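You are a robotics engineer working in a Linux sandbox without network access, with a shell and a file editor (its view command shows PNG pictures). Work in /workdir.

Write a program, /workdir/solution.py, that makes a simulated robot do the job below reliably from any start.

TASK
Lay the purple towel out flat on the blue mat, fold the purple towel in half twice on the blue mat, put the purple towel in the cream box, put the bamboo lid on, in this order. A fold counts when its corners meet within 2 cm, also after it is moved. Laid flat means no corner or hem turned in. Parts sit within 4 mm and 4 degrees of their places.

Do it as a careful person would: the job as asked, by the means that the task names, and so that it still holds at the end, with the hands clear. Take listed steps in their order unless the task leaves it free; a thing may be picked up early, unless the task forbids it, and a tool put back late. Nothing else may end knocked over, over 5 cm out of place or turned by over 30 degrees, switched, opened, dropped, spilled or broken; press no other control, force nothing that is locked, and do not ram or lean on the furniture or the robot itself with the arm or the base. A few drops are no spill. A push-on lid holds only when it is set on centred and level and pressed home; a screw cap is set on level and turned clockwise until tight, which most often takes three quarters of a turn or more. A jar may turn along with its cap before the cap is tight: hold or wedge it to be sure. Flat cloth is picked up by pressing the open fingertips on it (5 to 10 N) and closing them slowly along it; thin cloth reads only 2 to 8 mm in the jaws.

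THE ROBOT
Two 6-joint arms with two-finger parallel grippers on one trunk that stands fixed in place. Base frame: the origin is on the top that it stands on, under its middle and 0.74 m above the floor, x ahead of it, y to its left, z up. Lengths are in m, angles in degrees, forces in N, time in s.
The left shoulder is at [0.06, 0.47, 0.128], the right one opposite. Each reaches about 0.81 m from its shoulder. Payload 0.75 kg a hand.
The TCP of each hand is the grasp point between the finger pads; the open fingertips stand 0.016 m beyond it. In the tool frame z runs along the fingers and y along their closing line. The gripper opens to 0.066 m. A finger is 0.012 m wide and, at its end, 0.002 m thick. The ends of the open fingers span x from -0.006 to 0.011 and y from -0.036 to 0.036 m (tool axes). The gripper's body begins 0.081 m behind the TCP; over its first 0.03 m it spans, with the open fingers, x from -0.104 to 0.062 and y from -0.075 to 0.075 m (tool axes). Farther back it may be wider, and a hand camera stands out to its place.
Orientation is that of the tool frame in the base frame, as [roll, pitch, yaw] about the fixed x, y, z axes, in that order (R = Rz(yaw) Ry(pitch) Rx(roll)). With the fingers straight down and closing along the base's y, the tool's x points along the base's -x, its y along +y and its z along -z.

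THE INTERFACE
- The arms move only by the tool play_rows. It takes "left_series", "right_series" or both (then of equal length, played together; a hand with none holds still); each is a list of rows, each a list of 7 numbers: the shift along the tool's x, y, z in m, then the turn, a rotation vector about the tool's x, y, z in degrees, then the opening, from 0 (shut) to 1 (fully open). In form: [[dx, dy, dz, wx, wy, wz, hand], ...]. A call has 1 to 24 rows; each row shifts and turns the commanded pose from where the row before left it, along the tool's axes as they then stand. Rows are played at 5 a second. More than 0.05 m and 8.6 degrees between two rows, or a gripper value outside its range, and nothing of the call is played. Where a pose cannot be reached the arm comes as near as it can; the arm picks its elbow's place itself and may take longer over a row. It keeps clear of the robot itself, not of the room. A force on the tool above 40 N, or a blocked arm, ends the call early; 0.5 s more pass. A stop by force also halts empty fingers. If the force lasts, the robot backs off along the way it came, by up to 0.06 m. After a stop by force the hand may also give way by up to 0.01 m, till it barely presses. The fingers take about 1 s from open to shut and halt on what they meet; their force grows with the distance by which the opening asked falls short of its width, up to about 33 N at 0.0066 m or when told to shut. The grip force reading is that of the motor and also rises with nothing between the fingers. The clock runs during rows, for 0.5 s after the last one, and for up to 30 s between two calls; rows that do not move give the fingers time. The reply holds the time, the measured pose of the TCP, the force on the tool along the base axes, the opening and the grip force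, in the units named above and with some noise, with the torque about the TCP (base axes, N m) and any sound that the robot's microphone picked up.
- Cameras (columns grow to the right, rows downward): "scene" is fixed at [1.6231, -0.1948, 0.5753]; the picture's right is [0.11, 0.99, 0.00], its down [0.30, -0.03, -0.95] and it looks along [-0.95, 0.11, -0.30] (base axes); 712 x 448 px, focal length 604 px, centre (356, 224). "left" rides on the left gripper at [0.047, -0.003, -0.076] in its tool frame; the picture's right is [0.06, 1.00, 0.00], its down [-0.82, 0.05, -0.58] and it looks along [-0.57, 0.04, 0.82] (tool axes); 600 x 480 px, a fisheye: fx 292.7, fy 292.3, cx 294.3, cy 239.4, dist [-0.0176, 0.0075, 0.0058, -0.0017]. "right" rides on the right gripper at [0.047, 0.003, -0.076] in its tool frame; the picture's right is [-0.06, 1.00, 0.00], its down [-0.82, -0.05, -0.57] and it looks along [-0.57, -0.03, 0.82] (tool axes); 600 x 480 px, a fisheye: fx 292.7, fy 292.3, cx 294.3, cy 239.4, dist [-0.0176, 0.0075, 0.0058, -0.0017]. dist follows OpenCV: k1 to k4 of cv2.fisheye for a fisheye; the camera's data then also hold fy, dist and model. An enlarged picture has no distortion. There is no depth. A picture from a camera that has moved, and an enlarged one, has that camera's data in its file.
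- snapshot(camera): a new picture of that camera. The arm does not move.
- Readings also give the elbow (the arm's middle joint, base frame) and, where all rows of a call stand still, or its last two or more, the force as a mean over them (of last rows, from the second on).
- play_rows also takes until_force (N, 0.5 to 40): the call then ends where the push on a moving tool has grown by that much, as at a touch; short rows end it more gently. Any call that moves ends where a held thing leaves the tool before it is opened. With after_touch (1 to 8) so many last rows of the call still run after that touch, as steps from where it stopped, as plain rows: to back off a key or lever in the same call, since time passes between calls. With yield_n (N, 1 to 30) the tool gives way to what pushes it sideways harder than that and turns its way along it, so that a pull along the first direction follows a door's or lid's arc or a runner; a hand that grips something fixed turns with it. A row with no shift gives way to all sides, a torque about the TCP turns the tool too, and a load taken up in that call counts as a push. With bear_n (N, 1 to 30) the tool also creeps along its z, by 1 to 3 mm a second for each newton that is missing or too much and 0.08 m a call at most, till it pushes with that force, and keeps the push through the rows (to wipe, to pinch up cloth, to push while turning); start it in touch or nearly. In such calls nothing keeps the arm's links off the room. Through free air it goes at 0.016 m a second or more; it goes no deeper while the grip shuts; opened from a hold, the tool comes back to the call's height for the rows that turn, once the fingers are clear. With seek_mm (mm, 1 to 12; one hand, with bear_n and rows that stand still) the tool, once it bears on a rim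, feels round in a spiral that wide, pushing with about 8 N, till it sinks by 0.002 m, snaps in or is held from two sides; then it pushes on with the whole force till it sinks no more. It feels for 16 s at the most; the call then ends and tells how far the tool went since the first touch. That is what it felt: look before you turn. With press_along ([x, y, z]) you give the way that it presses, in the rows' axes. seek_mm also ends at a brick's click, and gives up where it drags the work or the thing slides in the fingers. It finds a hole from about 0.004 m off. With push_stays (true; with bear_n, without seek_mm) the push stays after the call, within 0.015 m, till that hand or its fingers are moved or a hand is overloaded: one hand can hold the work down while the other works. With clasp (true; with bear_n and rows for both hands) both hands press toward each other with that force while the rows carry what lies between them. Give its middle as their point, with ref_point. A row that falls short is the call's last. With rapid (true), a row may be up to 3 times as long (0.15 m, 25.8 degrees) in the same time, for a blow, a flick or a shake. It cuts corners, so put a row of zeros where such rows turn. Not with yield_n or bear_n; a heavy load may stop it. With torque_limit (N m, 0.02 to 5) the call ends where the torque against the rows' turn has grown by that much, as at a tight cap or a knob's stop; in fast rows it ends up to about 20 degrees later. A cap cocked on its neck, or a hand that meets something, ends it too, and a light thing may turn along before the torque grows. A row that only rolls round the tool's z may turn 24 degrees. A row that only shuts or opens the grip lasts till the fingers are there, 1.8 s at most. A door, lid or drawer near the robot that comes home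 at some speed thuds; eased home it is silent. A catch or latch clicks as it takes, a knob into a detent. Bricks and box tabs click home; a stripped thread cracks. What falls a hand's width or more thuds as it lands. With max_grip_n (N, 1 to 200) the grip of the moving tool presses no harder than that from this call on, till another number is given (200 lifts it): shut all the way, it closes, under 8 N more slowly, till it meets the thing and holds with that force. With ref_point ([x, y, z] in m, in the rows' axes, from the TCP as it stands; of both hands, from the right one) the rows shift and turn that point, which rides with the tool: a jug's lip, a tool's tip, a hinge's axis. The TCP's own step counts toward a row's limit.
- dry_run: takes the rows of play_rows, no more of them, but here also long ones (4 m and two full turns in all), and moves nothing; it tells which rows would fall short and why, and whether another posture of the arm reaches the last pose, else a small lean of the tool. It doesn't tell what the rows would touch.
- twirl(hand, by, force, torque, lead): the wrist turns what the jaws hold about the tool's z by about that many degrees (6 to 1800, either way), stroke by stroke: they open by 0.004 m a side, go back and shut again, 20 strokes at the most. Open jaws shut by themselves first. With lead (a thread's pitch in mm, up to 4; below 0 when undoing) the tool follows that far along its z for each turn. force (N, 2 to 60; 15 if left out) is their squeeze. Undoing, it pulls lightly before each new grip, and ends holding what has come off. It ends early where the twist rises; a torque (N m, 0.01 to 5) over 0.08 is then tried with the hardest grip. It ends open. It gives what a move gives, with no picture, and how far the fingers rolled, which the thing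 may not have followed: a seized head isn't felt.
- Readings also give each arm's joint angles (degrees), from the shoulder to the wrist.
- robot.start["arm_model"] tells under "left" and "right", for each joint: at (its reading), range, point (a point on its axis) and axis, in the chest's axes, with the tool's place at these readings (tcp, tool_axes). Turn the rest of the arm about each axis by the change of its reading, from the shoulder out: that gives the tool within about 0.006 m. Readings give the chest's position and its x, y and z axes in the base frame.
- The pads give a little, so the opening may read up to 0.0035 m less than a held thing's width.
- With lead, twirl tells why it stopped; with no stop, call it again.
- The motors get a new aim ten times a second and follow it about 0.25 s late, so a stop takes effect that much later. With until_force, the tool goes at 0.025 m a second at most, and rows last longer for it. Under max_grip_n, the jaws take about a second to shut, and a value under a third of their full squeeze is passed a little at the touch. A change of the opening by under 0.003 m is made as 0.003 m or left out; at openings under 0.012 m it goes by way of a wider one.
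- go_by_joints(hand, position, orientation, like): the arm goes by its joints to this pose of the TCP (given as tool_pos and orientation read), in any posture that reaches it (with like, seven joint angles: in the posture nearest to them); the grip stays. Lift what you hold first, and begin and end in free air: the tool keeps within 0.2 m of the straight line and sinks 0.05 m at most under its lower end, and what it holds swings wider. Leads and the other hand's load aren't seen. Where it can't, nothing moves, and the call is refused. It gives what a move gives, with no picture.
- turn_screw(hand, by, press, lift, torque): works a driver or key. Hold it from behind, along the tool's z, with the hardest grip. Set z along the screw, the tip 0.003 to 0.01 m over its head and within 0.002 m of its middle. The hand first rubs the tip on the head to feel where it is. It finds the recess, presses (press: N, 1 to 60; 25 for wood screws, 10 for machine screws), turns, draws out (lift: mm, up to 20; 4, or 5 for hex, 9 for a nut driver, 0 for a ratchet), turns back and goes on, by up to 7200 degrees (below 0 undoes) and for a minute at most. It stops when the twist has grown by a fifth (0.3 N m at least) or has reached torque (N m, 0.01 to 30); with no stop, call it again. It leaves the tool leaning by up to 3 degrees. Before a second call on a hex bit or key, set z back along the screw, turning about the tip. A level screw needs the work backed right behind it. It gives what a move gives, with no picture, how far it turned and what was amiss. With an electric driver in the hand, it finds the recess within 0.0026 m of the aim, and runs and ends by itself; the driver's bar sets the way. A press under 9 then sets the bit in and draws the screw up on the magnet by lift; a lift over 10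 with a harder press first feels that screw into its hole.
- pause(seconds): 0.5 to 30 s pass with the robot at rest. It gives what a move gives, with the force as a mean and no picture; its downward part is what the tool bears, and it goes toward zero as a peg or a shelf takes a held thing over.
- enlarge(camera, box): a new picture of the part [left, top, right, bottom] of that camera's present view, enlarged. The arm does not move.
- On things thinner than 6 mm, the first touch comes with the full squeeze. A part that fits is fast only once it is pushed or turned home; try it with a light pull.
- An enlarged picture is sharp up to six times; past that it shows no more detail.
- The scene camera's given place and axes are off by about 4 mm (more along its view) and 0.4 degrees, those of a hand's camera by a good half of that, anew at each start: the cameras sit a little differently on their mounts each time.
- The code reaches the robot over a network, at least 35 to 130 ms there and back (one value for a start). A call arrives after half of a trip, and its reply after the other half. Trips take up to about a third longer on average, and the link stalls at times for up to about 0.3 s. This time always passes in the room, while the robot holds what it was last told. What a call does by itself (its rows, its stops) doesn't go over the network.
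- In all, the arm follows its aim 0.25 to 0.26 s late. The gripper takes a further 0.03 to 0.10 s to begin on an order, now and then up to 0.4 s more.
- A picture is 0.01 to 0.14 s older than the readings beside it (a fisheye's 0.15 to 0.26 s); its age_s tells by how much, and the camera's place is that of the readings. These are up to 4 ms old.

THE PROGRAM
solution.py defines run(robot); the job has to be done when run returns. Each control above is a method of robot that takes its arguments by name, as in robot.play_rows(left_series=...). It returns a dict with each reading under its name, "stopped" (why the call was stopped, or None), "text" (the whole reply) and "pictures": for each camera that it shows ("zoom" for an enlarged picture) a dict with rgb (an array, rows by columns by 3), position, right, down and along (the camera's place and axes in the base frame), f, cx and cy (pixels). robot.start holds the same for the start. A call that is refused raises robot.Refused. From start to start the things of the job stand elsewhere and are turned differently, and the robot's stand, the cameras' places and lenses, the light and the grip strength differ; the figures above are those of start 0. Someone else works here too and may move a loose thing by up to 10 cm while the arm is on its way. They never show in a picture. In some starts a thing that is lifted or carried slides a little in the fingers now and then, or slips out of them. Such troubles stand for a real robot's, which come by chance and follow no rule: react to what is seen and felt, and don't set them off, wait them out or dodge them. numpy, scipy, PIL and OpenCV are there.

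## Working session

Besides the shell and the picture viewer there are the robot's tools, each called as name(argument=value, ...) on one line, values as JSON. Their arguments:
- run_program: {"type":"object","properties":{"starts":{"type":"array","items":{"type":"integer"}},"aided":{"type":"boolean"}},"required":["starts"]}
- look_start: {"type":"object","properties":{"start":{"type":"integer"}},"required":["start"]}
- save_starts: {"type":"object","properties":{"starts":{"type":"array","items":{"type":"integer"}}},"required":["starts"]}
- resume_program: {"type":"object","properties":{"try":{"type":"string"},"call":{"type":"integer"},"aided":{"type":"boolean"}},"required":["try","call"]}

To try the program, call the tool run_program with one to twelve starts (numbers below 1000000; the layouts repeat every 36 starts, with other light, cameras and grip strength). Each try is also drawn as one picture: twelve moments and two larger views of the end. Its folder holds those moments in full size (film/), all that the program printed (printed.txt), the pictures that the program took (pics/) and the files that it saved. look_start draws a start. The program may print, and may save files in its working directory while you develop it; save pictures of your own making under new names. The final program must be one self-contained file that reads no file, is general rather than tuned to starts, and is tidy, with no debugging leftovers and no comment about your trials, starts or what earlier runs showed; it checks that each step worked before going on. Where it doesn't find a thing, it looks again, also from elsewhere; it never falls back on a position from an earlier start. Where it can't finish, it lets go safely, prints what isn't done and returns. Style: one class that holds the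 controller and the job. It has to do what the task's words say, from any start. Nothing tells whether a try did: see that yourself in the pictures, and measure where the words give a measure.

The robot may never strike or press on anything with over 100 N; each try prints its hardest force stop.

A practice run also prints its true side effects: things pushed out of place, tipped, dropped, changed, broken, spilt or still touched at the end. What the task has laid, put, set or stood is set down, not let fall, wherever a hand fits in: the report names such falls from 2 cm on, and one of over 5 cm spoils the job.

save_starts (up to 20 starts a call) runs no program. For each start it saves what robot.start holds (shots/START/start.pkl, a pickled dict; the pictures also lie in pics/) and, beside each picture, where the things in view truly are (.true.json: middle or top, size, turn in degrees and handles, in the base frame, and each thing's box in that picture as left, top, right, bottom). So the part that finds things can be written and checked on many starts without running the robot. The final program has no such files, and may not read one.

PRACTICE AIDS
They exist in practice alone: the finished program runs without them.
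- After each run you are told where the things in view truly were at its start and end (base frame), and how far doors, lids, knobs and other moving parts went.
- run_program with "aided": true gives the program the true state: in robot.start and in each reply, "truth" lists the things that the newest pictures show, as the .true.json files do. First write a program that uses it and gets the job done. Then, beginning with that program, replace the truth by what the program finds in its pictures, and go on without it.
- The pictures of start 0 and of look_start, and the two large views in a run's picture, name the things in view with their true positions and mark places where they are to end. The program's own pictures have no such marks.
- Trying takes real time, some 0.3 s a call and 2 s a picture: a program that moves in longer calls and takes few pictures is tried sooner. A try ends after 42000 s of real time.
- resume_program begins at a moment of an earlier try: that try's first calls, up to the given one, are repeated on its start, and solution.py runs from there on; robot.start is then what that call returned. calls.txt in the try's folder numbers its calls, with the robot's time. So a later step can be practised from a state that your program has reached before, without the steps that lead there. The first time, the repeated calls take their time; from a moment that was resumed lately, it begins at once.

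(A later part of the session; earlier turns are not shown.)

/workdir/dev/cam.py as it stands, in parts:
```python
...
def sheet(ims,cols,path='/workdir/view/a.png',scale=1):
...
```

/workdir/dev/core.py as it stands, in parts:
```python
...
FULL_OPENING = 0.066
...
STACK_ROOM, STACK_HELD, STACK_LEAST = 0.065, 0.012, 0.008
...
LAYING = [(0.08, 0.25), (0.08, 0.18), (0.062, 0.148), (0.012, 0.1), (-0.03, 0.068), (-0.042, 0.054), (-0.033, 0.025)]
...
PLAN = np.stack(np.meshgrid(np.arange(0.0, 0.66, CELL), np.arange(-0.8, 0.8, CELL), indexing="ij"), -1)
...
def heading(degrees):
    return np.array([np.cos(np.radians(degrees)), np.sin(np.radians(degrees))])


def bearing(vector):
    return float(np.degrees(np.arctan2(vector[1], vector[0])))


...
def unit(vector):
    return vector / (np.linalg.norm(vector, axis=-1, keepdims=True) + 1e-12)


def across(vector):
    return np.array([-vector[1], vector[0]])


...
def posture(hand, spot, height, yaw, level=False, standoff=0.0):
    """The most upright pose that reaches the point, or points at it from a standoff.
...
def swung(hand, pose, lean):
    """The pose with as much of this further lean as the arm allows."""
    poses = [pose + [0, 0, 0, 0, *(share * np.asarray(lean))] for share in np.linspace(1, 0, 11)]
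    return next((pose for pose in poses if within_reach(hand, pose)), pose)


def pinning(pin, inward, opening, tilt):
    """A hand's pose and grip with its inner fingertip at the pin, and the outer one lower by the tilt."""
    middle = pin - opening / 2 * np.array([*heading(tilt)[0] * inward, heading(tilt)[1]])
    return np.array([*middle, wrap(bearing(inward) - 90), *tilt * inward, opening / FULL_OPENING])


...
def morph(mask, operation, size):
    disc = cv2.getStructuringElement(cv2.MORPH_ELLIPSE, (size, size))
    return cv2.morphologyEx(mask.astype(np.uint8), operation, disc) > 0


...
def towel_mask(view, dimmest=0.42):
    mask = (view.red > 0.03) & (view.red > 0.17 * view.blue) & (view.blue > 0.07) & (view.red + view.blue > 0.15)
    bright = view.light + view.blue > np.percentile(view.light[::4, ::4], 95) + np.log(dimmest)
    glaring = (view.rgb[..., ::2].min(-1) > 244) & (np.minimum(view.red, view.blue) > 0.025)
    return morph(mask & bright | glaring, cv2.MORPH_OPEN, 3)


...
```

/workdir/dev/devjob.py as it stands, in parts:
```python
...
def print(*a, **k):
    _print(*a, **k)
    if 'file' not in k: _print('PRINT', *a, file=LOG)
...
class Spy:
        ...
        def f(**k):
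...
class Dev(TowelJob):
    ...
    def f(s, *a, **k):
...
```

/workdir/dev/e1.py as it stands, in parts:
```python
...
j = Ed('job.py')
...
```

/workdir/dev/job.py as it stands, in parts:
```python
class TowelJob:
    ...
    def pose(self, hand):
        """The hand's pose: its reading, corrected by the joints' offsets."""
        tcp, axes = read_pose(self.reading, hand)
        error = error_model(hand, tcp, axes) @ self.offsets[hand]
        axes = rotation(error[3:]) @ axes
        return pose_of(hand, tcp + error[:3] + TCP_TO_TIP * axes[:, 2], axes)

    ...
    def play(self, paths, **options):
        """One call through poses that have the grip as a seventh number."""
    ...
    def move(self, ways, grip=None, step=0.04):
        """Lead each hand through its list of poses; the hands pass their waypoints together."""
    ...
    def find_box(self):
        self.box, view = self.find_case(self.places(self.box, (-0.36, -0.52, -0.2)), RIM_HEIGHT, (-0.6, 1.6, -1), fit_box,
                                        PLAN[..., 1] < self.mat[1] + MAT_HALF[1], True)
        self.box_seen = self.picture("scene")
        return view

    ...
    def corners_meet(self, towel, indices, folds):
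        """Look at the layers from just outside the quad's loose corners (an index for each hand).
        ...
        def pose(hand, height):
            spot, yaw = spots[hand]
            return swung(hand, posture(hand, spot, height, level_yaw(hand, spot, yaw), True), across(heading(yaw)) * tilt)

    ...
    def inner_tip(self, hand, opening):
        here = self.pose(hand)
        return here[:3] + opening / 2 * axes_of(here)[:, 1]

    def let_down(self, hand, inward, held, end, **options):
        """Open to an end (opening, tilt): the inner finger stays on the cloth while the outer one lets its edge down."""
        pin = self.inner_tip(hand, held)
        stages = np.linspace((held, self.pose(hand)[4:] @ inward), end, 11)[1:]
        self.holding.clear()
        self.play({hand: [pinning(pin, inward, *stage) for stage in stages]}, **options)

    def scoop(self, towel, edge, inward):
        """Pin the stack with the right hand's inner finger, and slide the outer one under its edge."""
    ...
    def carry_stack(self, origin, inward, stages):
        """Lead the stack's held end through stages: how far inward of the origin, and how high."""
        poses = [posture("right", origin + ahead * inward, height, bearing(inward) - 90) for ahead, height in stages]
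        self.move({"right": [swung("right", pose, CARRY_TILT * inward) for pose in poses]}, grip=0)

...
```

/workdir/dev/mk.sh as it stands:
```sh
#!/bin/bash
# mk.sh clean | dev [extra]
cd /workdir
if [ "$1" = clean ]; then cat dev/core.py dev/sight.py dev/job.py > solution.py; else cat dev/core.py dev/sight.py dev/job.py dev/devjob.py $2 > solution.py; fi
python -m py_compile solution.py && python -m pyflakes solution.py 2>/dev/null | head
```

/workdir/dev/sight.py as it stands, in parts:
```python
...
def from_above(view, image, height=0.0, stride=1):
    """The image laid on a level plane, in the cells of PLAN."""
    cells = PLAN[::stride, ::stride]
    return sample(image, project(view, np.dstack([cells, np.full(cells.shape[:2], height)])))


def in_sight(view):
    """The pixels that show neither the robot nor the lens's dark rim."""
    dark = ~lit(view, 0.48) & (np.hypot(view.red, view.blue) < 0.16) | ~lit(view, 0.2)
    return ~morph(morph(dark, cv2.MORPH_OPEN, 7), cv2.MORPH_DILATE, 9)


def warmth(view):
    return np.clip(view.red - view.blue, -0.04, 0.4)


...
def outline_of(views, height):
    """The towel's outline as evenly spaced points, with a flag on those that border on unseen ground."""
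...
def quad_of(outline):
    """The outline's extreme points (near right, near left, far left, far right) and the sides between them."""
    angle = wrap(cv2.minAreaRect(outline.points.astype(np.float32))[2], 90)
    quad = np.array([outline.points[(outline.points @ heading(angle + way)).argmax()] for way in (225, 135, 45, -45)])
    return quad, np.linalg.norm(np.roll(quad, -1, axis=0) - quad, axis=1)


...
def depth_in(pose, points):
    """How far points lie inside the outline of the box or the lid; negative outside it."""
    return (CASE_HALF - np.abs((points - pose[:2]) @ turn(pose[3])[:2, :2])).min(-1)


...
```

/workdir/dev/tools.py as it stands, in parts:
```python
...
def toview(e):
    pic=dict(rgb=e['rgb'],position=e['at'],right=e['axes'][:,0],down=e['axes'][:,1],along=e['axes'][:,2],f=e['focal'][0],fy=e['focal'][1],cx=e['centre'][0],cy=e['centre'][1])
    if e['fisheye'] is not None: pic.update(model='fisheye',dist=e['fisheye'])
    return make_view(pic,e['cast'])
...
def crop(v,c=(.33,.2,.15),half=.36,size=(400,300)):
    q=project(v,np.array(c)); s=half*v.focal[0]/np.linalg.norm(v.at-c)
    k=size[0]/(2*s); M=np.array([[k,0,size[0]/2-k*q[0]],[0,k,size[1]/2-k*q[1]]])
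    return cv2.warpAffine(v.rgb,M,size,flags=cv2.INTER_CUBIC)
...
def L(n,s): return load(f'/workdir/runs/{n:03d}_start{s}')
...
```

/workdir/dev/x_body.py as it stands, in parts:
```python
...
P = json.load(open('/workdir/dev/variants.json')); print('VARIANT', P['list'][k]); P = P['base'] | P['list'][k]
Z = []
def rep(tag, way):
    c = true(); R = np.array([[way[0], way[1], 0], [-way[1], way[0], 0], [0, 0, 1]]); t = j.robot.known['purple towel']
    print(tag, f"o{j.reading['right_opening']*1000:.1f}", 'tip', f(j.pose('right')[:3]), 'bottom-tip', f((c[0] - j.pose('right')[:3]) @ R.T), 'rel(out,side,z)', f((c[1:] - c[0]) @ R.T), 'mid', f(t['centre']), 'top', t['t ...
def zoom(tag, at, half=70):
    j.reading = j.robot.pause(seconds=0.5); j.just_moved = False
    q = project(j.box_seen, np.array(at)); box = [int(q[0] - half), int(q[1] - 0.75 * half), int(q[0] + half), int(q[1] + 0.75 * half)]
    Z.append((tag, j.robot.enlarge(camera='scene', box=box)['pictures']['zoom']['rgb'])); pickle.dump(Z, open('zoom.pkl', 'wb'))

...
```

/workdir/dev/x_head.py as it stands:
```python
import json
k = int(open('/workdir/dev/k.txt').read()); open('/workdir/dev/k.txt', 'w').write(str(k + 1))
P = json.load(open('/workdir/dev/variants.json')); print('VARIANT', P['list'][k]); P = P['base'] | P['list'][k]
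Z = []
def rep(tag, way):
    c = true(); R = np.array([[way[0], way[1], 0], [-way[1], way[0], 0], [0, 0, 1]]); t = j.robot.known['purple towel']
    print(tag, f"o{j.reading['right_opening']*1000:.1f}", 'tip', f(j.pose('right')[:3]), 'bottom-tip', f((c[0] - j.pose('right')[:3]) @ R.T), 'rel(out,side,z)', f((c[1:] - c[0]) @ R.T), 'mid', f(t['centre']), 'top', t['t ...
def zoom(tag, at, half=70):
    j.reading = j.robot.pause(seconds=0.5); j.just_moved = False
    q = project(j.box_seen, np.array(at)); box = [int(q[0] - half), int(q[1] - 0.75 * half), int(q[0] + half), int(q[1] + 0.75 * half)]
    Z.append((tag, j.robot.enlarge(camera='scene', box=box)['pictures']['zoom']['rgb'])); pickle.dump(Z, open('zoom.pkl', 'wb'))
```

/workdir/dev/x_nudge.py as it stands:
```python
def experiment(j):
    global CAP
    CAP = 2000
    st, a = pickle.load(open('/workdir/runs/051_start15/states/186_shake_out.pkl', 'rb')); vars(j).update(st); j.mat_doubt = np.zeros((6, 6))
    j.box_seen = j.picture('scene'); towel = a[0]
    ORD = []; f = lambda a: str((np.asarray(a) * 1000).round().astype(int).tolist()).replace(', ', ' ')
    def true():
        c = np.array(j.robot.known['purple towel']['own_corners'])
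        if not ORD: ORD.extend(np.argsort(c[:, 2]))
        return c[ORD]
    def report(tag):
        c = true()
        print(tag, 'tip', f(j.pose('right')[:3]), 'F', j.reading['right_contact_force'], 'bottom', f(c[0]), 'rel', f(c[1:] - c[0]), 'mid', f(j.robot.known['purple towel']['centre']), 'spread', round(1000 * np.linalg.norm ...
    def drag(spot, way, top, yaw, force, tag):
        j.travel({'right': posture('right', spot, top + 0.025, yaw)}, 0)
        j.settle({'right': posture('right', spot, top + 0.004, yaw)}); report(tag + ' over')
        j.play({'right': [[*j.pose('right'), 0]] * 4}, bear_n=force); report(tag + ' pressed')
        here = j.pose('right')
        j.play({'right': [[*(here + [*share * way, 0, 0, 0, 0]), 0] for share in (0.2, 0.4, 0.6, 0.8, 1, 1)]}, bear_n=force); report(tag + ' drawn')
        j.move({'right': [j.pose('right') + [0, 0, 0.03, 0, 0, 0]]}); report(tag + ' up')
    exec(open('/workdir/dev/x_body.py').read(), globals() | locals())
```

View /workdir/view/a.png

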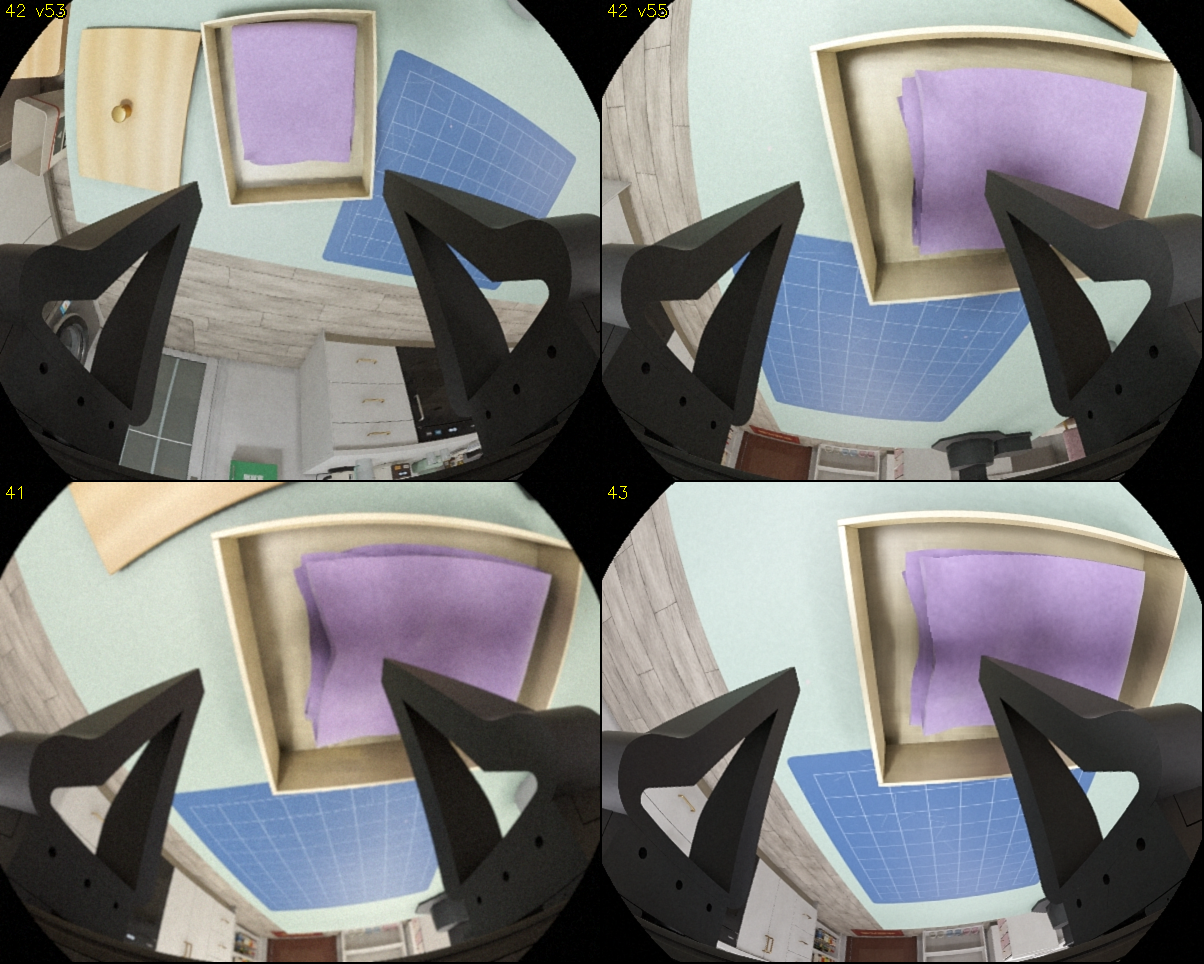

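```bash
cd /workdir/dev; cat ../runs/056_start15/printed.txt | cut -c1-220; python - <<'EOF'
exec(open('/workdir/dev/tools.py').read())
V,C=L(59,42)
print([(i,e['name'],e['step']) for i,e in enumerate(V[55:66],55)])
a,b=toview(V[57]),toview(V[63]); box=V[63]['box']; 
lid=np.array([.369,-.526,0.012,-2,0,0])
toward=(PLAN-box[:2])@unit(b.at[:2]-box[:2]); band=(np.abs(depth_in(box,PLAN))<.035)&(toward>.02)&(depth_in(lid,PLAN)<-.04)
for v in (a,b): band&=from_above(v,in_sight(v)&~morph(towel_mask(v,.2),cv2.MORPH_DILATE,7))>.99
ch=np.abs(from_above(b,warmth(b))-from_above(a,warmth(a))); print(band.sum(),np.mean(ch[band]>.1))
ims=[]
for v in (a,b):
    ims.append(crop(v,(.33,-.3,.05),.25,(600,450)))
for v in (a,b):
    im=from_above(v,v.rgb).astype(np.uint8); im[band]=im[band]*.7; im[band&(ch>.1)]=(255,0,0); ims.append(cv2.resize(im[50:275,100:400],(600,450)))
sheet(ims,2)
EOF
```

```text
VARIANT {}
start o65.8 tip [231 -97 324] bottom-tip [-63 -13 -320] rel(out,side,z) [[6 -1 6] [11 7 12] [-6 16 21]] mid [293 56 11] top 0.029 spread 21
turned o65.8 tip [232 -90 322] bottom-tip [249 -109 -318] rel(out,side,z) [[6 -1 6] [13 8 12] [-3 17 20]] mid [296 63 11] top 0.028 spread 20
inward [0.1941 0.981 ]
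pinched o9.0 tip [277 2 11] bottom-tip [152 -83 -7] rel(out,side,z) [[5 -1 6] [12 7 12] [-4 16 20]] mid [297 66 12] top 0.038 spread 20
hanging o8.3 tip [293 96 235] bottom-tip [-14 -30 -196] rel(out,side,z) [[39 -52 26] [50 -48 38] [58 -42 66]] mid [305 116 163] top 0.256 spread 72
stage 0 o8.3 tip [203 -220 211] bottom-tip [-51 -61 -186] rel(out,side,z) [[42 -21 12] [51 -10 20] [66 -7 44]] mid [211 -214 137] top 0.238 spread 66
stage 1 o8.3 tip [285 -254 127] bottom-tip [59 -83 -119] rel(out,side,z) [[12 -7 11] [21 8 12] [1 4 18]] mid [275 -241 64] top 0.155 spread 23
stage 2 o8.3 tip [351 -266 30] bottom-tip [131 -73 -22] rel(out,side,z) [[13 -6 12] [20 10 12] [-1 3 21]] mid [306 -246 20] top 0.058 spread 22
open o54.6 tip [366 -272 21] bottom-tip [141 -74 -13] rel(out,side,z) [[14 -6 11] [21 10 12] [0 4 21]] mid [314 -249 18] top 0.045 spread 23
up o54.7 tip [369 -277 86] bottom-tip [146 -78 -78] rel(out,side,z) [[13 -6 11] [20 10 12] [0 4 21]] mid [314 -250 17] top 0.038 spread 22
end o65.8 tip [282 -246 311] bottom-tip [53 -77 -303] rel(out,side,z) [[13 -6 11] [20 10 12] [0 4 21]] mid [314 -250 17] top 0.038 spread 22
box [  0.3065  -0.2547   0.0526 -18.7776   0.2235   0.0486] [([0.313, -0.246, 0.028], 71.0)]
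[(55, 'right', 'put_in_box'), (56, 'right', 'find_box'), (57, 'scene', 'find_box'), (58, 'right', 'put_lid_on'), (59, 'right', 'put_lid_on'), (60, 'right', 'put_lid_on'), (61, 'right', 'grip_knob'), (62, 'right', 'put_lid_on'), (63, 'scene', 'put_lid_on'), (64, 'right', 'find_box'), (65, 'scene', 'find_box')]
4732 0.1466610312764159
```

View /workdir/view/a.png

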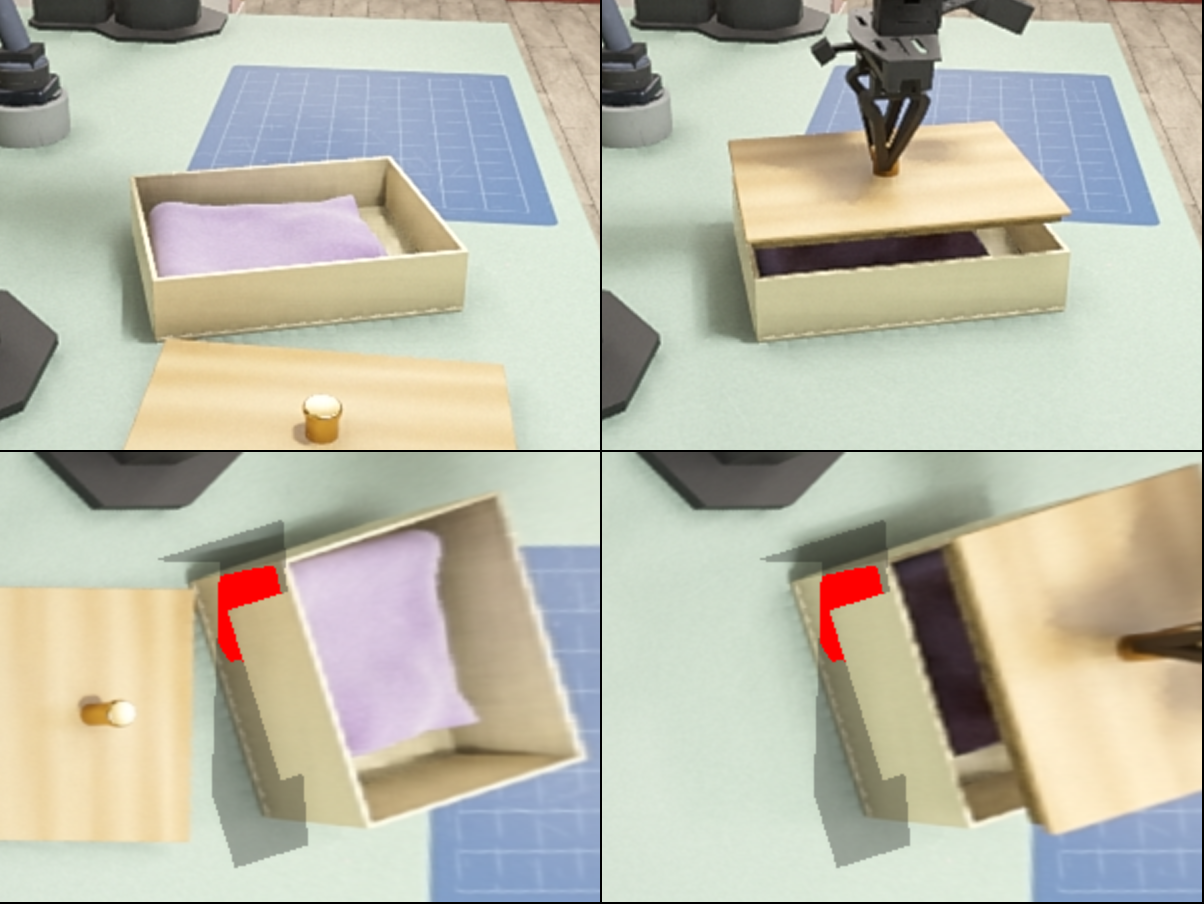

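```bash
cd /workdir/dev; ls ../runs/059_start42/states | grep put_in; sed -i "s#runs/051_start15/states/186_shake_out.pkl#runs/059_start42/states/162_put_in_box.pkl#" x_nudge.py; cat x_head.py > x_body.py; cat >> x_body.py <<'EOF'

near_right, near_left, far_left, far_right = quad_of(towel)[0]
inward = unit(near_left + far_left - near_right - far_right); edge = near_right + P['side'] * unit(far_right - near_right)
rep('start', inward)
way = -heading(j.box[3]); middle = j.box[:2] + P['mid'] * across(way); home = edge + 0.08 * inward
j.scoop(towel, edge, inward); rep('pinched', inward)
j.carry_stack(home, inward, [(-0.028, 0.055), (-0.01, 0.08), (0.04, 0.16), (0.04, 0.25)]); rep('hanging', inward); zoom('hanging', [*home + 0.04 * inward, 0.17], 90)
j.carry_stack(middle, way, LAYING[:2]); rep('over', way); zoom('over', [*middle + 0.08 * way, 0.12], 90)
j.carry_stack(middle, way, LAYING[2:4]); rep('half', way)
j.carry_stack(middle, way, P['laying']); rep('laid', way); zoom('laid', [*middle, 0.04], 90)
if P['f']:
    j.play({'right': [[*j.pose('right'), STACK_HELD / FULL_OPENING]] * 5}, bear_n=P['f']); rep('down', way)
    j.let_down('right', way, STACK_HELD, (FULL_OPENING, P['t1']), bear_n=P['f']); rep('open', way)
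else:
    j.let_down('right', way, STACK_HELD, (FULL_OPENING, P['t1'])); rep('open', way)
pin = j.inner_tip('right', FULL_OPENING)
j.move({'right': [pinning(pin + [*-out * way, rise], way, FULL_OPENING, tilt) for out, rise, tilt in P['exit']]}); rep('up', way)
v = j.find_box(); Z.append(('end', v.rgb)); pickle.dump(Z, open('zoom.pkl', 'wb')); rep('end', way)
t2 = outline_of([v], 0.026); print('depth', depth_in(j.box, t2.points).min(), quad_of(t2)[1], j.corners_meet(t2, {'right': 3}, 2)); Z.append(('meet', j.views[-1]['rgb'])); pickle.dump(Z, open('zoom.pkl', 'wb'))
EOF
echo '{"base": {"side": 0.06, "mid": 0.006, "f": 5, "t1": 7, "exit": [[0, 0.003, 2], [0, 0.06, 2]], "laying": [[-0.03, 0.068], [-0.042, 0.054], [-0.033, 0.025]]}, "list": [{"side": 0.035, "mid": -0.02}, {"side": 0.035, "mid": -0.02, "f": 0}]}' > variants.json; echo 0 > k.txt; ./mk.sh dev dev/x_nudge.py; cat t_z.py; python - <<'EOF'
import numpy as np
# which side of the hand are the corners on, in the box
print('side +: across(way); corners lie at +side of the hand')
EOF
```

```text
162_put_in_box.pkl
exec(open('/workdir/dev/tools.py').read())
sheet([label(cv2.resize(im,(480,360),interpolation=cv2.INTER_AREA),f'{n} {t}') for n in sys.argv[1:] for t,im in pickle.load(open(runs(n)[0]+'/zoom.pkl','rb'))],4)
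side +: across(way); corners lie at +side of the hand
```

```bash
cd /workdir/dev; sed -i 's/"mid": -0.02/"mid": 0.018/g' variants.json; cat variants.json
```

```text
{"base": {"side": 0.06, "mid": 0.006, "f": 5, "t1": 7, "exit": [[0, 0.003, 2], [0, 0.06, 2]], "laying": [[-0.03, 0.068], [-0.042, 0.054], [-0.033, 0.025]]}, "list": [{"side": 0.035, "mid": 0.018}, {"side": 0.035, "mid": 0.018, "f": 0}]}
```

resume_program(try="059_start42", call=162, aided=true)

```text
start 42: the program ran to its end; ended at 241 s after 30 calls; force stops 0; side effects: none; picture: runs/060_start42/film.png
truly, at the start (base frame, m): purple towel middle [0.332, 0.392, 0.022], its own corners [[0.313, 0.317, 0.003], [0.448, 0.384, 0.009], [0.253, 0.474, 0.003], [0.347, 0.303, 0.047]], 31% lying open; blue mat top [0.385, 0.055, 0.0], turned 90.0 degrees; cream box top [0.319, -0.274, 0.005], turned 109.0 degrees; cream box middle [0.319, -0.274, 0.028], turned 109.0 degrees; bamboo lid middle [0.366, -0.528, 0.017], turned 89.0 degrees
truly, at the end (base frame, m): purple towel middle [0.314, -0.285, 0.018], its own corners [[0.425, -0.303, 0.014], [0.433, -0.311, 0.017], [0.422, -0.315, 0.024], [0.426, -0.302, 0.008]], 25% lying open; blue mat top [0.385, 0.055, 0.0], turned 90.0 degrees; cream box top [0.327, -0.284, 0.005], turned 108.0 degrees; cream box middle [0.327, -0.284, 0.028], turned 108.0 degrees; bamboo lid middle [0.366, -0.528, 0.017], turned 89.0 degrees
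VARIANT {'side': 0.035, 'mid': 0.018}
start o65.8 tip [237 -110 120] bottom-tip [22 24 -117] rel(out,side,z) [[-8 1 6] [-15 7 10] [-6 -2 21]] mid [283 0 12] top 0.032 spread 17
pinched o13.0 tip [253 -39 10] bottom-tip [-11 34 -5] rel(out,side,z) [[-4 -3 9] [-16 1 10] [-12 -1 49]] mid [283 8 13] top 0.054 spread 16
hanging o12.2 tip [250 34 228] bottom-tip [-9 31 -7] rel(out,side,z) [[-5 -1 9] [-15 3 10] [-15 1 49]] mid [271 38 167] top 0.27 spread 16
over o10.9 tip [256 -325 184] bottom-tip [-9 31 -6] rel(out,side,z) [[1 -3 12] [-12 2 13] [-1 6 51]] mid [252 -312 118] top 0.229 spread 14
half o10.9 tip [312 -308 98] bottom-tip [-9 30 -6] rel(out,side,z) [[1 -3 12] [-13 1 13] [-4 5 51]] mid [286 -300 49] top 0.143 spread 15
laid o10.9 tip [369 -289 29] bottom-tip [-9 30 -5] rel(out,side,z) [[1 -3 12] [-12 1 13] [-4 4 50]] mid [313 -286 22] top 0.074 spread 14
down o13.8 tip [367 -290 22] bottom-tip [-11 30 -5] rel(out,side,z) [[2 -4 12] [-11 1 12] [-3 4 49]] mid [311 -287 20] top 0.067 spread 14
open o65.8 tip [389 -285 13] bottom-tip [-29 28 -5] rel(out,side,z) [[2 0 6] [-3 9 9] [10 11 19]] mid [314 -285 18] top 0.036 spread 14
up o66.0 tip [387 -287 65] bottom-tip [-33 26 -57] rel(out,side,z) [[1 1 6] [-4 11 9] [8 11 16]] mid [314 -285 18] top 0.036 spread 14
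end o66.0 tip [309 -291 312] bottom-tip [-108 45 -304] rel(out,side,z) [[1 1 6] [-4 11 9] [8 11 16]] mid [314 -285 18] top 0.036 spread 14
depth 0.010343142692290516 [0.1423 0.1816 0.1356 0.1913] True
```

```bash
cd /workdir/dev; python t_z.py 60
```

```text
(no output)
```

View /workdir/view/a.png

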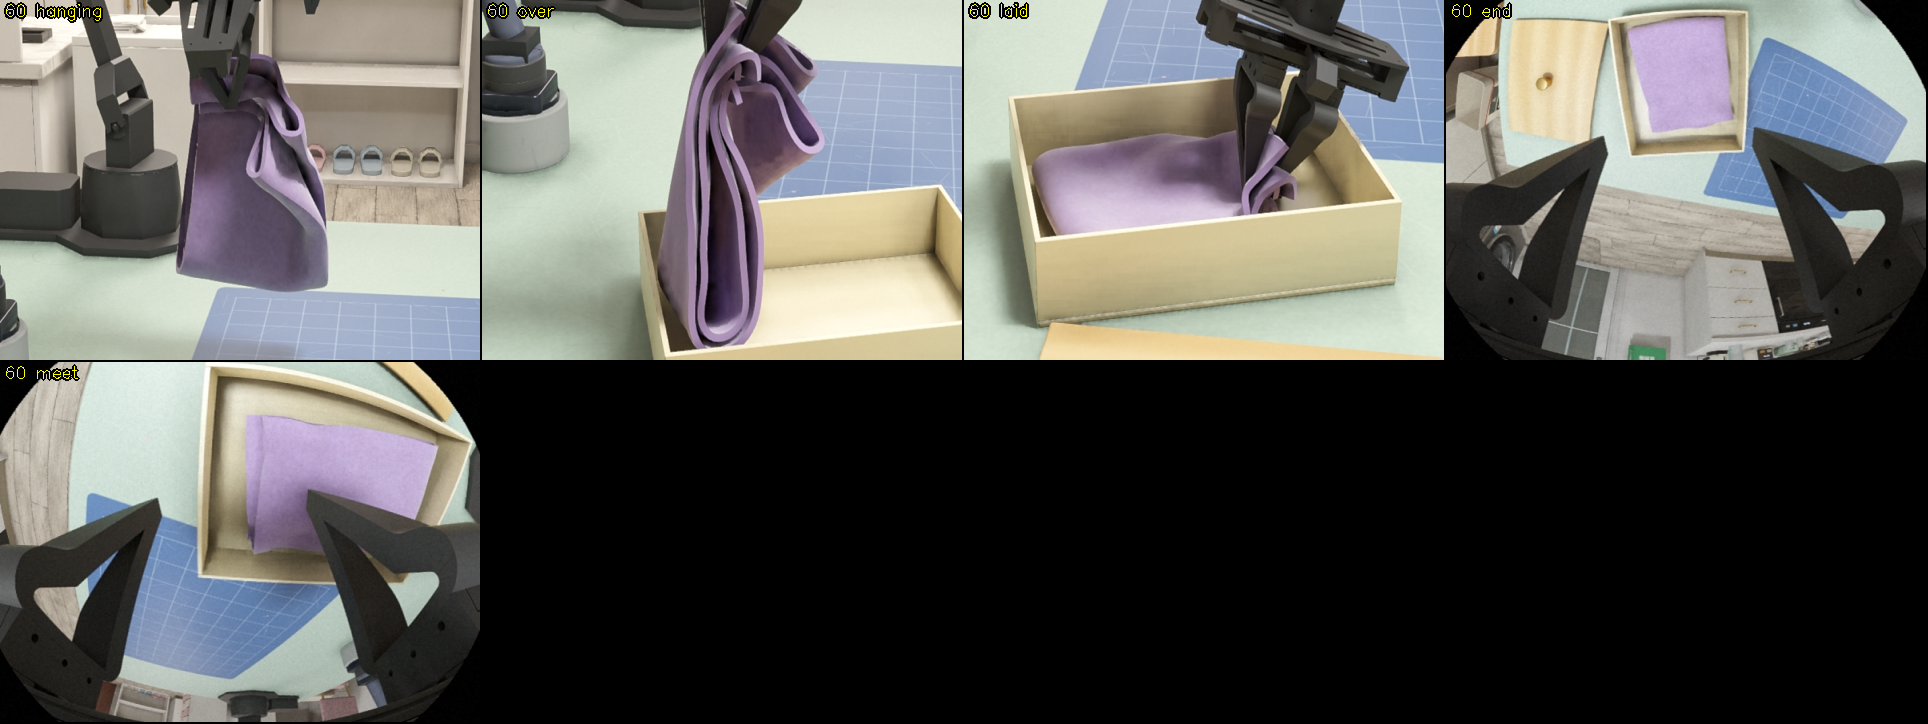

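```bash
cd /workdir/dev; python - <<'EOF'
s=open('x_body.py').read()
s=s.replace("home = edge + 0.08 * inward\n","home = edge + 0.08 * inward; way0 = way; way = heading(bearing(way) + P['rot'])\n")
s+="""
b = j.robot.known['cream box']; R = np.array([way0, across(way0)]); print('in box: mid', f(R @ (np.array(j.robot.known['purple towel']['centre'][:2]) - b['centre'][:2])), 'corner', f(R @ (true()[:, :2].mean(0) - b['centre'][:2])), 'box', b['centre'], 'quad', f((quad_of(t2)[0] - j.box[:2]) @ R.T))
"""
open('x_body.py','w').write(s)
EOF
echo '{"base": {"side": 0.035, "mid": 0.021, "rot": -9, "f": 5, "t1": 3, "exit": [[0, 0.003, 2], [0, 0.06, 2]], "laying": [[-0.03, 0.068], [-0.042, 0.054], [-0.033, 0.025]]}, "list": [{"f": 2}, {"side": 0.025, "mid": 0.025, "rot": -12, "f": 4}]}' > variants.json; echo 0 > k.txt
```

```text
(no output)
```

resume_program(try="059_start42", call=162, aided=true)

```text
start 42: the program ran to its end; ended at 240 s after 30 calls; force stops 0; side effects: none; picture: runs/061_start42/film.png
truly, at the start (base frame, m): purple towel middle [0.332, 0.392, 0.022], its own corners [[0.313, 0.317, 0.003], [0.448, 0.384, 0.009], [0.253, 0.474, 0.003], [0.347, 0.303, 0.047]], 31% lying open; blue mat top [0.385, 0.055, 0.0], turned 90.0 degrees; cream box top [0.319, -0.274, 0.005], turned 109.0 degrees; cream box middle [0.319, -0.274, 0.028], turned 109.0 degrees; bamboo lid middle [0.366, -0.528, 0.017], turned 89.0 degrees
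truly, at the end (base frame, m): purple towel middle [0.321, -0.285, 0.02], its own corners [[0.424, -0.319, 0.011], [0.431, -0.324, 0.013], [0.422, -0.329, 0.032], [0.417, -0.32, 0.009]], 25% lying open; blue mat top [0.385, 0.055, 0.0], turned 90.0 degrees; cream box top [0.324, -0.285, 0.005], turned 108.0 degrees; cream box middle [0.324, -0.285, 0.028], turned 108.0 degrees; bamboo lid middle [0.366, -0.528, 0.017], turned 89.0 degrees
VARIANT {'f': 2}
start o65.8 tip [237 -110 121] bottom-tip [22 24 -118] rel(out,side,z) [[-8 1 6] [-15 7 10] [-6 -2 21]] mid [283 0 12] top 0.032 spread 17
pinched o11.4 tip [254 -38 12] bottom-tip [-8 34 -3] rel(out,side,z) [[-5 -1 9] [-16 2 13] [-10 1 45]] mid [283 8 14] top 0.054 spread 16
hanging o10.7 tip [250 34 227] bottom-tip [-8 31 -5] rel(out,side,z) [[-6 0 9] [-16 4 14] [-11 4 46]] mid [269 29 166] top 0.269 spread 17
over o10.4 tip [254 -316 182] bottom-tip [-11 26 -4] rel(out,side,z) [[2 5 10] [-7 9 20] [3 11 48]] mid [252 -302 117] top 0.226 spread 11
half o10.4 tip [312 -308 99] bottom-tip [-11 26 -5] rel(out,side,z) [[2 5 11] [-8 8 20] [1 10 49]] mid [288 -294 49] top 0.143 spread 11
laid o10.4 tip [371 -297 29] bottom-tip [-10 26 -4] rel(out,side,z) [[2 5 10] [-8 9 20] [3 11 48]] mid [318 -285 22] top 0.073 spread 12
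down o13.5 tip [371 -297 26] bottom-tip [-13 26 -3] rel(out,side,z) [[2 4 9] [-8 8 18] [6 11 49]] mid [318 -285 22] top 0.072 spread 14
open o65.8 tip [393 -296 15] bottom-tip [0 25 -3] rel(out,side,z) [[-12 7 16] [-16 15 20] [-1 13 41]] mid [319 -286 20] top 0.056 spread 22
up o65.5 tip [391 -297 66] bottom-tip [-23 27 -57] rel(out,side,z) [[-7 -1 2] [-13 5 4] [-4 9 22]] mid [321 -285 20] top 0.042 spread 14
end o65.5 tip [309 -291 312] bottom-tip [-102 45 -303] rel(out,side,z) [[-7 0 2] [-13 6 4] [-4 10 23]] mid [321 -285 20] top 0.042 spread 15
depth 0.02140820743953746 [0.1429 0.183  0.1347 0.1793] True
in box: mid [3 -1] corner [-83 66] box [0.324, -0.285, 0.028] quad [[94 69] [95 -74] [-87 -67] [-85 68]]
```

resume_program(try="059_start42", call=162, aided=true)

```text
start 42: the program ran to its end; ended at 241 s after 29 calls; force stops 0; side effects: none; picture: runs/062_start42/film.png
truly, at the start (base frame, m): purple towel middle [0.332, 0.392, 0.022], its own corners [[0.313, 0.317, 0.003], [0.448, 0.384, 0.009], [0.253, 0.474, 0.003], [0.347, 0.303, 0.047]], 31% lying open; blue mat top [0.385, 0.055, 0.0], turned 90.0 degrees; cream box top [0.319, -0.274, 0.005], turned 109.0 degrees; cream box middle [0.319, -0.274, 0.028], turned 109.0 degrees; bamboo lid middle [0.366, -0.528, 0.017], turned 89.0 degrees
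truly, at the end (base frame, m): purple towel middle [0.318, -0.286, 0.02], its own corners [[0.423, -0.312, 0.009], [0.428, -0.321, 0.012], [0.414, -0.328, 0.032], [0.416, -0.315, 0.008]], 25% lying open; blue mat top [0.385, 0.055, 0.0], turned 90.0 degrees; cream box top [0.322, -0.286, 0.005], turned 108.0 degrees; cream box middle [0.322, -0.286, 0.028], turned 108.0 degrees; bamboo lid middle [0.366, -0.528, 0.017], turned 89.0 degrees
VARIANT {'side': 0.025, 'mid': 0.025, 'rot': -12, 'f': 4}
start o65.8 tip [237 -110 121] bottom-tip [22 24 -118] rel(out,side,z) [[-8 1 6] [-15 7 10] [-6 -2 21]] mid [283 0 12] top 0.032 spread 17
pinched o11.4 tip [245 -41 13] bottom-tip [-9 24 -7] rel(out,side,z) [[-2 -1 12] [-13 5 16] [-11 1 47]] mid [284 5 14] top 0.053 spread 14
hanging o10.7 tip [240 37 224] bottom-tip [-10 20 -6] rel(out,side,z) [[-1 2 14] [-12 8 17] [-10 3 48]] mid [266 34 159] top 0.266 spread 14
over o10.4 tip [250 -322 185] bottom-tip [-9 18 -8] rel(out,side,z) [[2 1 16] [-7 10 22] [-2 9 49]] mid [250 -303 116] top 0.226 spread 13
half o10.4 tip [318 -310 97] bottom-tip [-8 18 -8] rel(out,side,z) [[1 1 16] [-8 10 22] [-5 9 48]] mid [289 -294 46] top 0.137 spread 13
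laid o10.4 tip [369 -305 31] bottom-tip [-7 18 -8] rel(out,side,z) [[1 0 16] [-7 10 22] [-3 8 48]] mid [316 -286 22] top 0.072 spread 13
down o13.3 tip [369 -305 26] bottom-tip [-10 19 -5] rel(out,side,z) [[4 -1 12] [-5 9 17] [2 9 45]] mid [315 -287 22] top 0.067 spread 13
open o66.0 tip [390 -303 15] bottom-tip [-10 22 -4] rel(out,side,z) [[-5 2 3] [-6 13 7] [20 16 28]] mid [316 -288 20] top 0.046 spread 28
up o66.0 tip [388 -306 62] bottom-tip [-27 12 -54] rel(out,side,z) [[-7 -2 1] [-11 7 4] [3 13 24]] mid [318 -286 20] top 0.043 spread 18
end o66.0 tip [307 -293 311] bottom-tip [-106 33 -303] rel(out,side,z) [[-7 -2 1] [-11 7 4] [3 13 24]] mid [318 -286 20] top 0.043 spread 18
depth 0.023500671368023626 [0.1416 0.1783 0.1382 0.1765] True
in box: mid [4 -1] corner [-84 61] box [0.322, -0.286, 0.028] quad [[94 70] [96 -72] [-82 -74] [-83 64]]
```

```bash
cd /workdir/dev; sed -i 's/,4)$/,5)/; s/(480,360)/(400,300)/' t_z.py; python t_z.py 61 62
```

```text
(no output)
```

View /workdir/view/a.png

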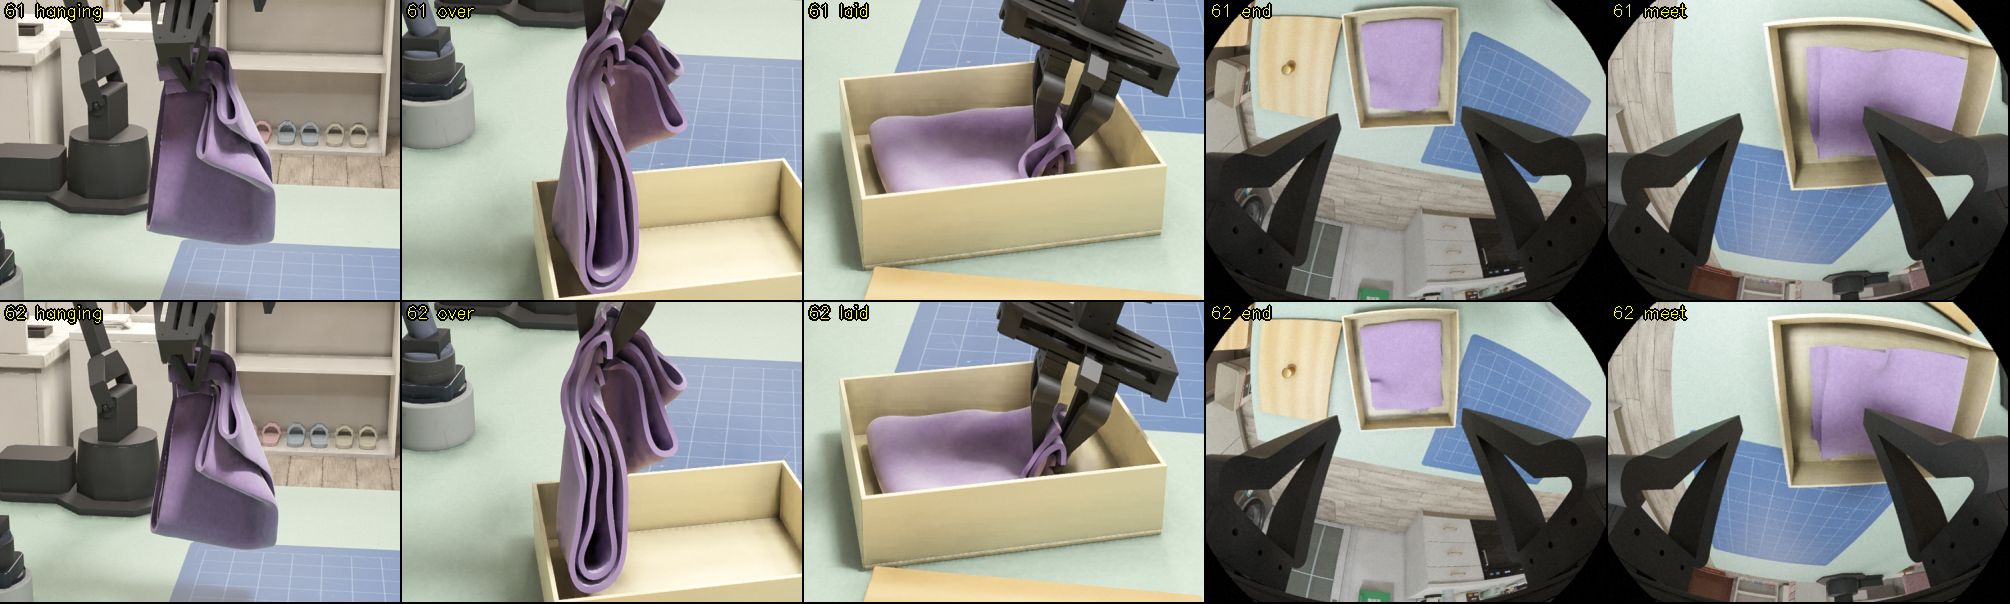

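```bash
cd /workdir/dev; python - <<'EOF'
s=open('x_body.py').read()
s=s.replace("j.carry_stack(middle, way, P['laying']); rep('laid', way); zoom('laid', [*middle, 0.04], 90)",
"""ps = []
for (ahead, height), share in zip(P['laying'], (0.4, 0.8, 1)):
    w = heading(bearing(way) + share * P['twist']); ps.append(swung('right', posture('right', middle + ahead * way, height, bearing(w) - 90), P['tilt'] * w))
j.move({'right': ps}, grip=0); way = w; rep('laid', way0); zoom('laid', [*middle, 0.04], 90)""")
for t in ('down','open','up','end'): s=s.replace(f"rep('{t}', way)",f"rep('{t}', way0)")
s=s.replace("; zoom('hanging', [*home + 0.04 * inward, 0.17], 90)","").replace("; zoom('over', [*middle + 0.08 * way, 0.12], 90)","")
s=s.replace("bear_n=P['f']); rep('open', way0)","bear_n=P['f']); rep('open', way0); zoom('open', [*middle, 0.04], 90)")
open('x_body.py','w').write(s)
EOF
echo '{"base": {"side": 0.035, "mid": 0.021, "rot": -9, "twist": 14, "tilt": 21, "f": 4, "t1": 7, "exit": [[0, 0.003, 2], [0, 0.06, 2]], "laying": [[-0.03, 0.068], [-0.042, 0.054], [-0.033, 0.025]]}, "list": [{}, {"laying": [[-0.025, 0.068], [-0.036, 0.05], [-0.038, 0.022]]}]}' > variants.json; echo 0 > k.txt
```

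```text
(no output)
```

resume_program(try="059_start42", call=162, aided=true)

```text
start 42: the program ran to its end; ended at 240 s after 28 calls; force stops 0; side effects: none; picture: runs/063_start42/film.png
truly, at the start (base frame, m): purple towel middle [0.332, 0.392, 0.022], its own corners [[0.313, 0.317, 0.003], [0.448, 0.384, 0.009], [0.253, 0.474, 0.003], [0.347, 0.303, 0.047]], 31% lying open; blue mat top [0.385, 0.055, 0.0], turned 90.0 degrees; cream box top [0.319, -0.274, 0.005], turned 109.0 degrees; cream box middle [0.319, -0.274, 0.028], turned 109.0 degrees; bamboo lid middle [0.366, -0.528, 0.017], turned 89.0 degrees
truly, at the end (base frame, m): purple towel middle [0.325, -0.285, 0.02], its own corners [[0.417, -0.323, 0.011], [0.43, -0.327, 0.008], [0.425, -0.331, 0.026], [0.411, -0.322, 0.008]], 24% lying open; blue mat top [0.385, 0.055, 0.0], turned 90.0 degrees; cream box top [0.33, -0.283, 0.005], turned 108.0 degrees; cream box middle [0.33, -0.283, 0.028], turned 108.0 degrees; bamboo lid middle [0.366, -0.528, 0.017], turned 89.0 degrees
VARIANT {}
start o65.8 tip [237 -110 121] bottom-tip [22 24 -118] rel(out,side,z) [[-8 1 6] [-15 7 10] [-6 -2 21]] mid [283 0 12] top 0.032 spread 17
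pinched o13.0 tip [253 -37 11] bottom-tip [-8 34 -3] rel(out,side,z) [[-4 -1 3] [-17 1 6] [-12 0 45]] mid [284 10 13] top 0.054 spread 17
hanging o12.0 tip [251 34 229] bottom-tip [-5 33 -5] rel(out,side,z) [[-6 -1 4] [-17 2 7] [-15 2 47]] mid [271 36 168] top 0.272 spread 17
over o11.2 tip [255 -316 182] bottom-tip [-7 30 -11] rel(out,side,z) [[0 -1 11] [-12 3 16] [-4 9 54]] mid [254 -301 116] top 0.226 spread 12
half o11.2 tip [311 -309 98] bottom-tip [-7 29 -11] rel(out,side,z) [[0 0 11] [-13 3 16] [-5 8 54]] mid [288 -294 48] top 0.142 spread 13
laid o11.2 tip [372 -299 30] bottom-tip [-10 27 -12] rel(out,side,z) [[0 0 11] [-12 2 17] [-5 9 54]] mid [321 -285 22] top 0.074 spread 12
down o13.5 tip [371 -300 23] bottom-tip [-12 27 -10] rel(out,side,z) [[2 0 9] [-8 4 12] [-1 9 54]] mid [319 -286 21] top 0.068 spread 11
open o66.0 tip [391 -292 13] bottom-tip [-5 32 -5] rel(out,side,z) [[-4 2 4] [-16 8 0] [-9 15 25]] mid [323 -285 20] top 0.05 spread 18
up o65.5 tip [388 -294 65] bottom-tip [-13 34 -57] rel(out,side,z) [[-5 3 3] [-17 10 0] [-11 13 18]] mid [325 -285 20] top 0.044 spread 20
end o65.5 tip [309 -291 312] bottom-tip [-88 61 -304] rel(out,side,z) [[-5 3 3] [-17 10 0] [-11 13 18]] mid [325 -285 20] top 0.044 spread 20
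depth 0.016675207705761266 [0.1423 0.1769 0.1314 0.1798] True
in box: mid [5 0] corner [-74 68] box [0.33, -0.283, 0.028] quad [[103 62] [89 -80] [-86 -58] [-77 73]]
```

resume_program(try="059_start42", call=162, aided=true)

```text
start 42: the program ran to its end; ended at 240 s after 28 calls; force stops 0; side effects: none; picture: runs/064_start42/film.png
truly, at the start (base frame, m): purple towel middle [0.332, 0.392, 0.022], its own corners [[0.313, 0.317, 0.003], [0.448, 0.384, 0.009], [0.253, 0.474, 0.003], [0.347, 0.303, 0.047]], 31% lying open; blue mat top [0.385, 0.055, 0.0], turned 90.0 degrees; cream box top [0.319, -0.274, 0.005], turned 109.0 degrees; cream box middle [0.319, -0.274, 0.028], turned 109.0 degrees; bamboo lid middle [0.366, -0.528, 0.017], turned 89.0 degrees
truly, at the end (base frame, m): purple towel middle [0.321, -0.286, 0.02], its own corners [[0.419, -0.323, 0.011], [0.429, -0.327, 0.01], [0.423, -0.331, 0.028], [0.414, -0.323, 0.008]], 25% lying open; blue mat top [0.385, 0.055, 0.0], turned 90.0 degrees; cream box top [0.332, -0.283, 0.005], turned 109.0 degrees; cream box middle [0.332, -0.283, 0.028], turned 109.0 degrees; bamboo lid middle [0.366, -0.528, 0.017], turned 89.0 degrees
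VARIANT {'laying': [[-0.025, 0.068], [-0.036, 0.05], [-0.038, 0.022]]}
start o65.8 tip [237 -110 121] bottom-tip [22 24 -118] rel(out,side,z) [[-8 1 6] [-15 7 10] [-6 -2 21]] mid [283 0 12] top 0.032 spread 17
pinched o11.7 tip [255 -39 11] bottom-tip [-11 34 -6] rel(out,side,z) [[-4 0 12] [-13 3 15] [-7 1 49]] mid [284 8 14] top 0.054 spread 14
hanging o10.7 tip [250 34 227] bottom-tip [-10 32 -7] rel(out,side,z) [[-4 1 12] [-13 4 14] [-9 4 48]] mid [270 37 165] top 0.268 spread 14
over o10.4 tip [255 -316 182] bottom-tip [-10 28 -6] rel(out,side,z) [[1 5 10] [-8 7 17] [2 10 50]] mid [253 -301 116] top 0.226 spread 11
half o10.4 tip [311 -308 98] bottom-tip [-11 28 -7] rel(out,side,z) [[2 5 10] [-8 6 18] [1 9 51]] mid [288 -294 48] top 0.142 spread 10
laid o10.7 tip [374 -299 26] bottom-tip [-14 24 -5] rel(out,side,z) [[2 6 9] [-8 8 16] [3 12 49]] mid [319 -287 22] top 0.07 spread 12
down o13.8 tip [375 -299 21] bottom-tip [-14 26 -6] rel(out,side,z) [[1 4 10] [-8 5 17] [3 10 51]] mid [318 -287 21] top 0.066 spread 13
open o66.0 tip [396 -290 15] bottom-tip [7 29 -6] rel(out,side,z) [[-13 2 24] [-19 9 29] [1 8 50]] mid [318 -287 21] top 0.06 spread 21
up o65.8 tip [394 -292 66] bottom-tip [-10 36 -58] rel(out,side,z) [[-5 2 3] [-13 8 2] [-6 10 20]] mid [321 -286 20] top 0.043 spread 16
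end o65.8 tip [309 -290 311] bottom-tip [-90 63 -303] rel(out,side,z) [[-5 2 3] [-13 8 2] [-6 10 20]] mid [321 -286 20] top 0.043 spread 16
depth 0.017271838890594984 [0.1457 0.1824 0.1384 0.1752] True
in box: mid [11 0] corner [-72 68] box [0.332, -0.283, 0.028] quad [[102 70] [102 -76] [-81 -67] [-73 71]]
```

```bash
cd /workdir/dev; sed -i 's/,5)$/,4)/; s/(400,300)/(480,360)/' t_z.py; python t_z.py 63 64
```

```text
(no output)
```

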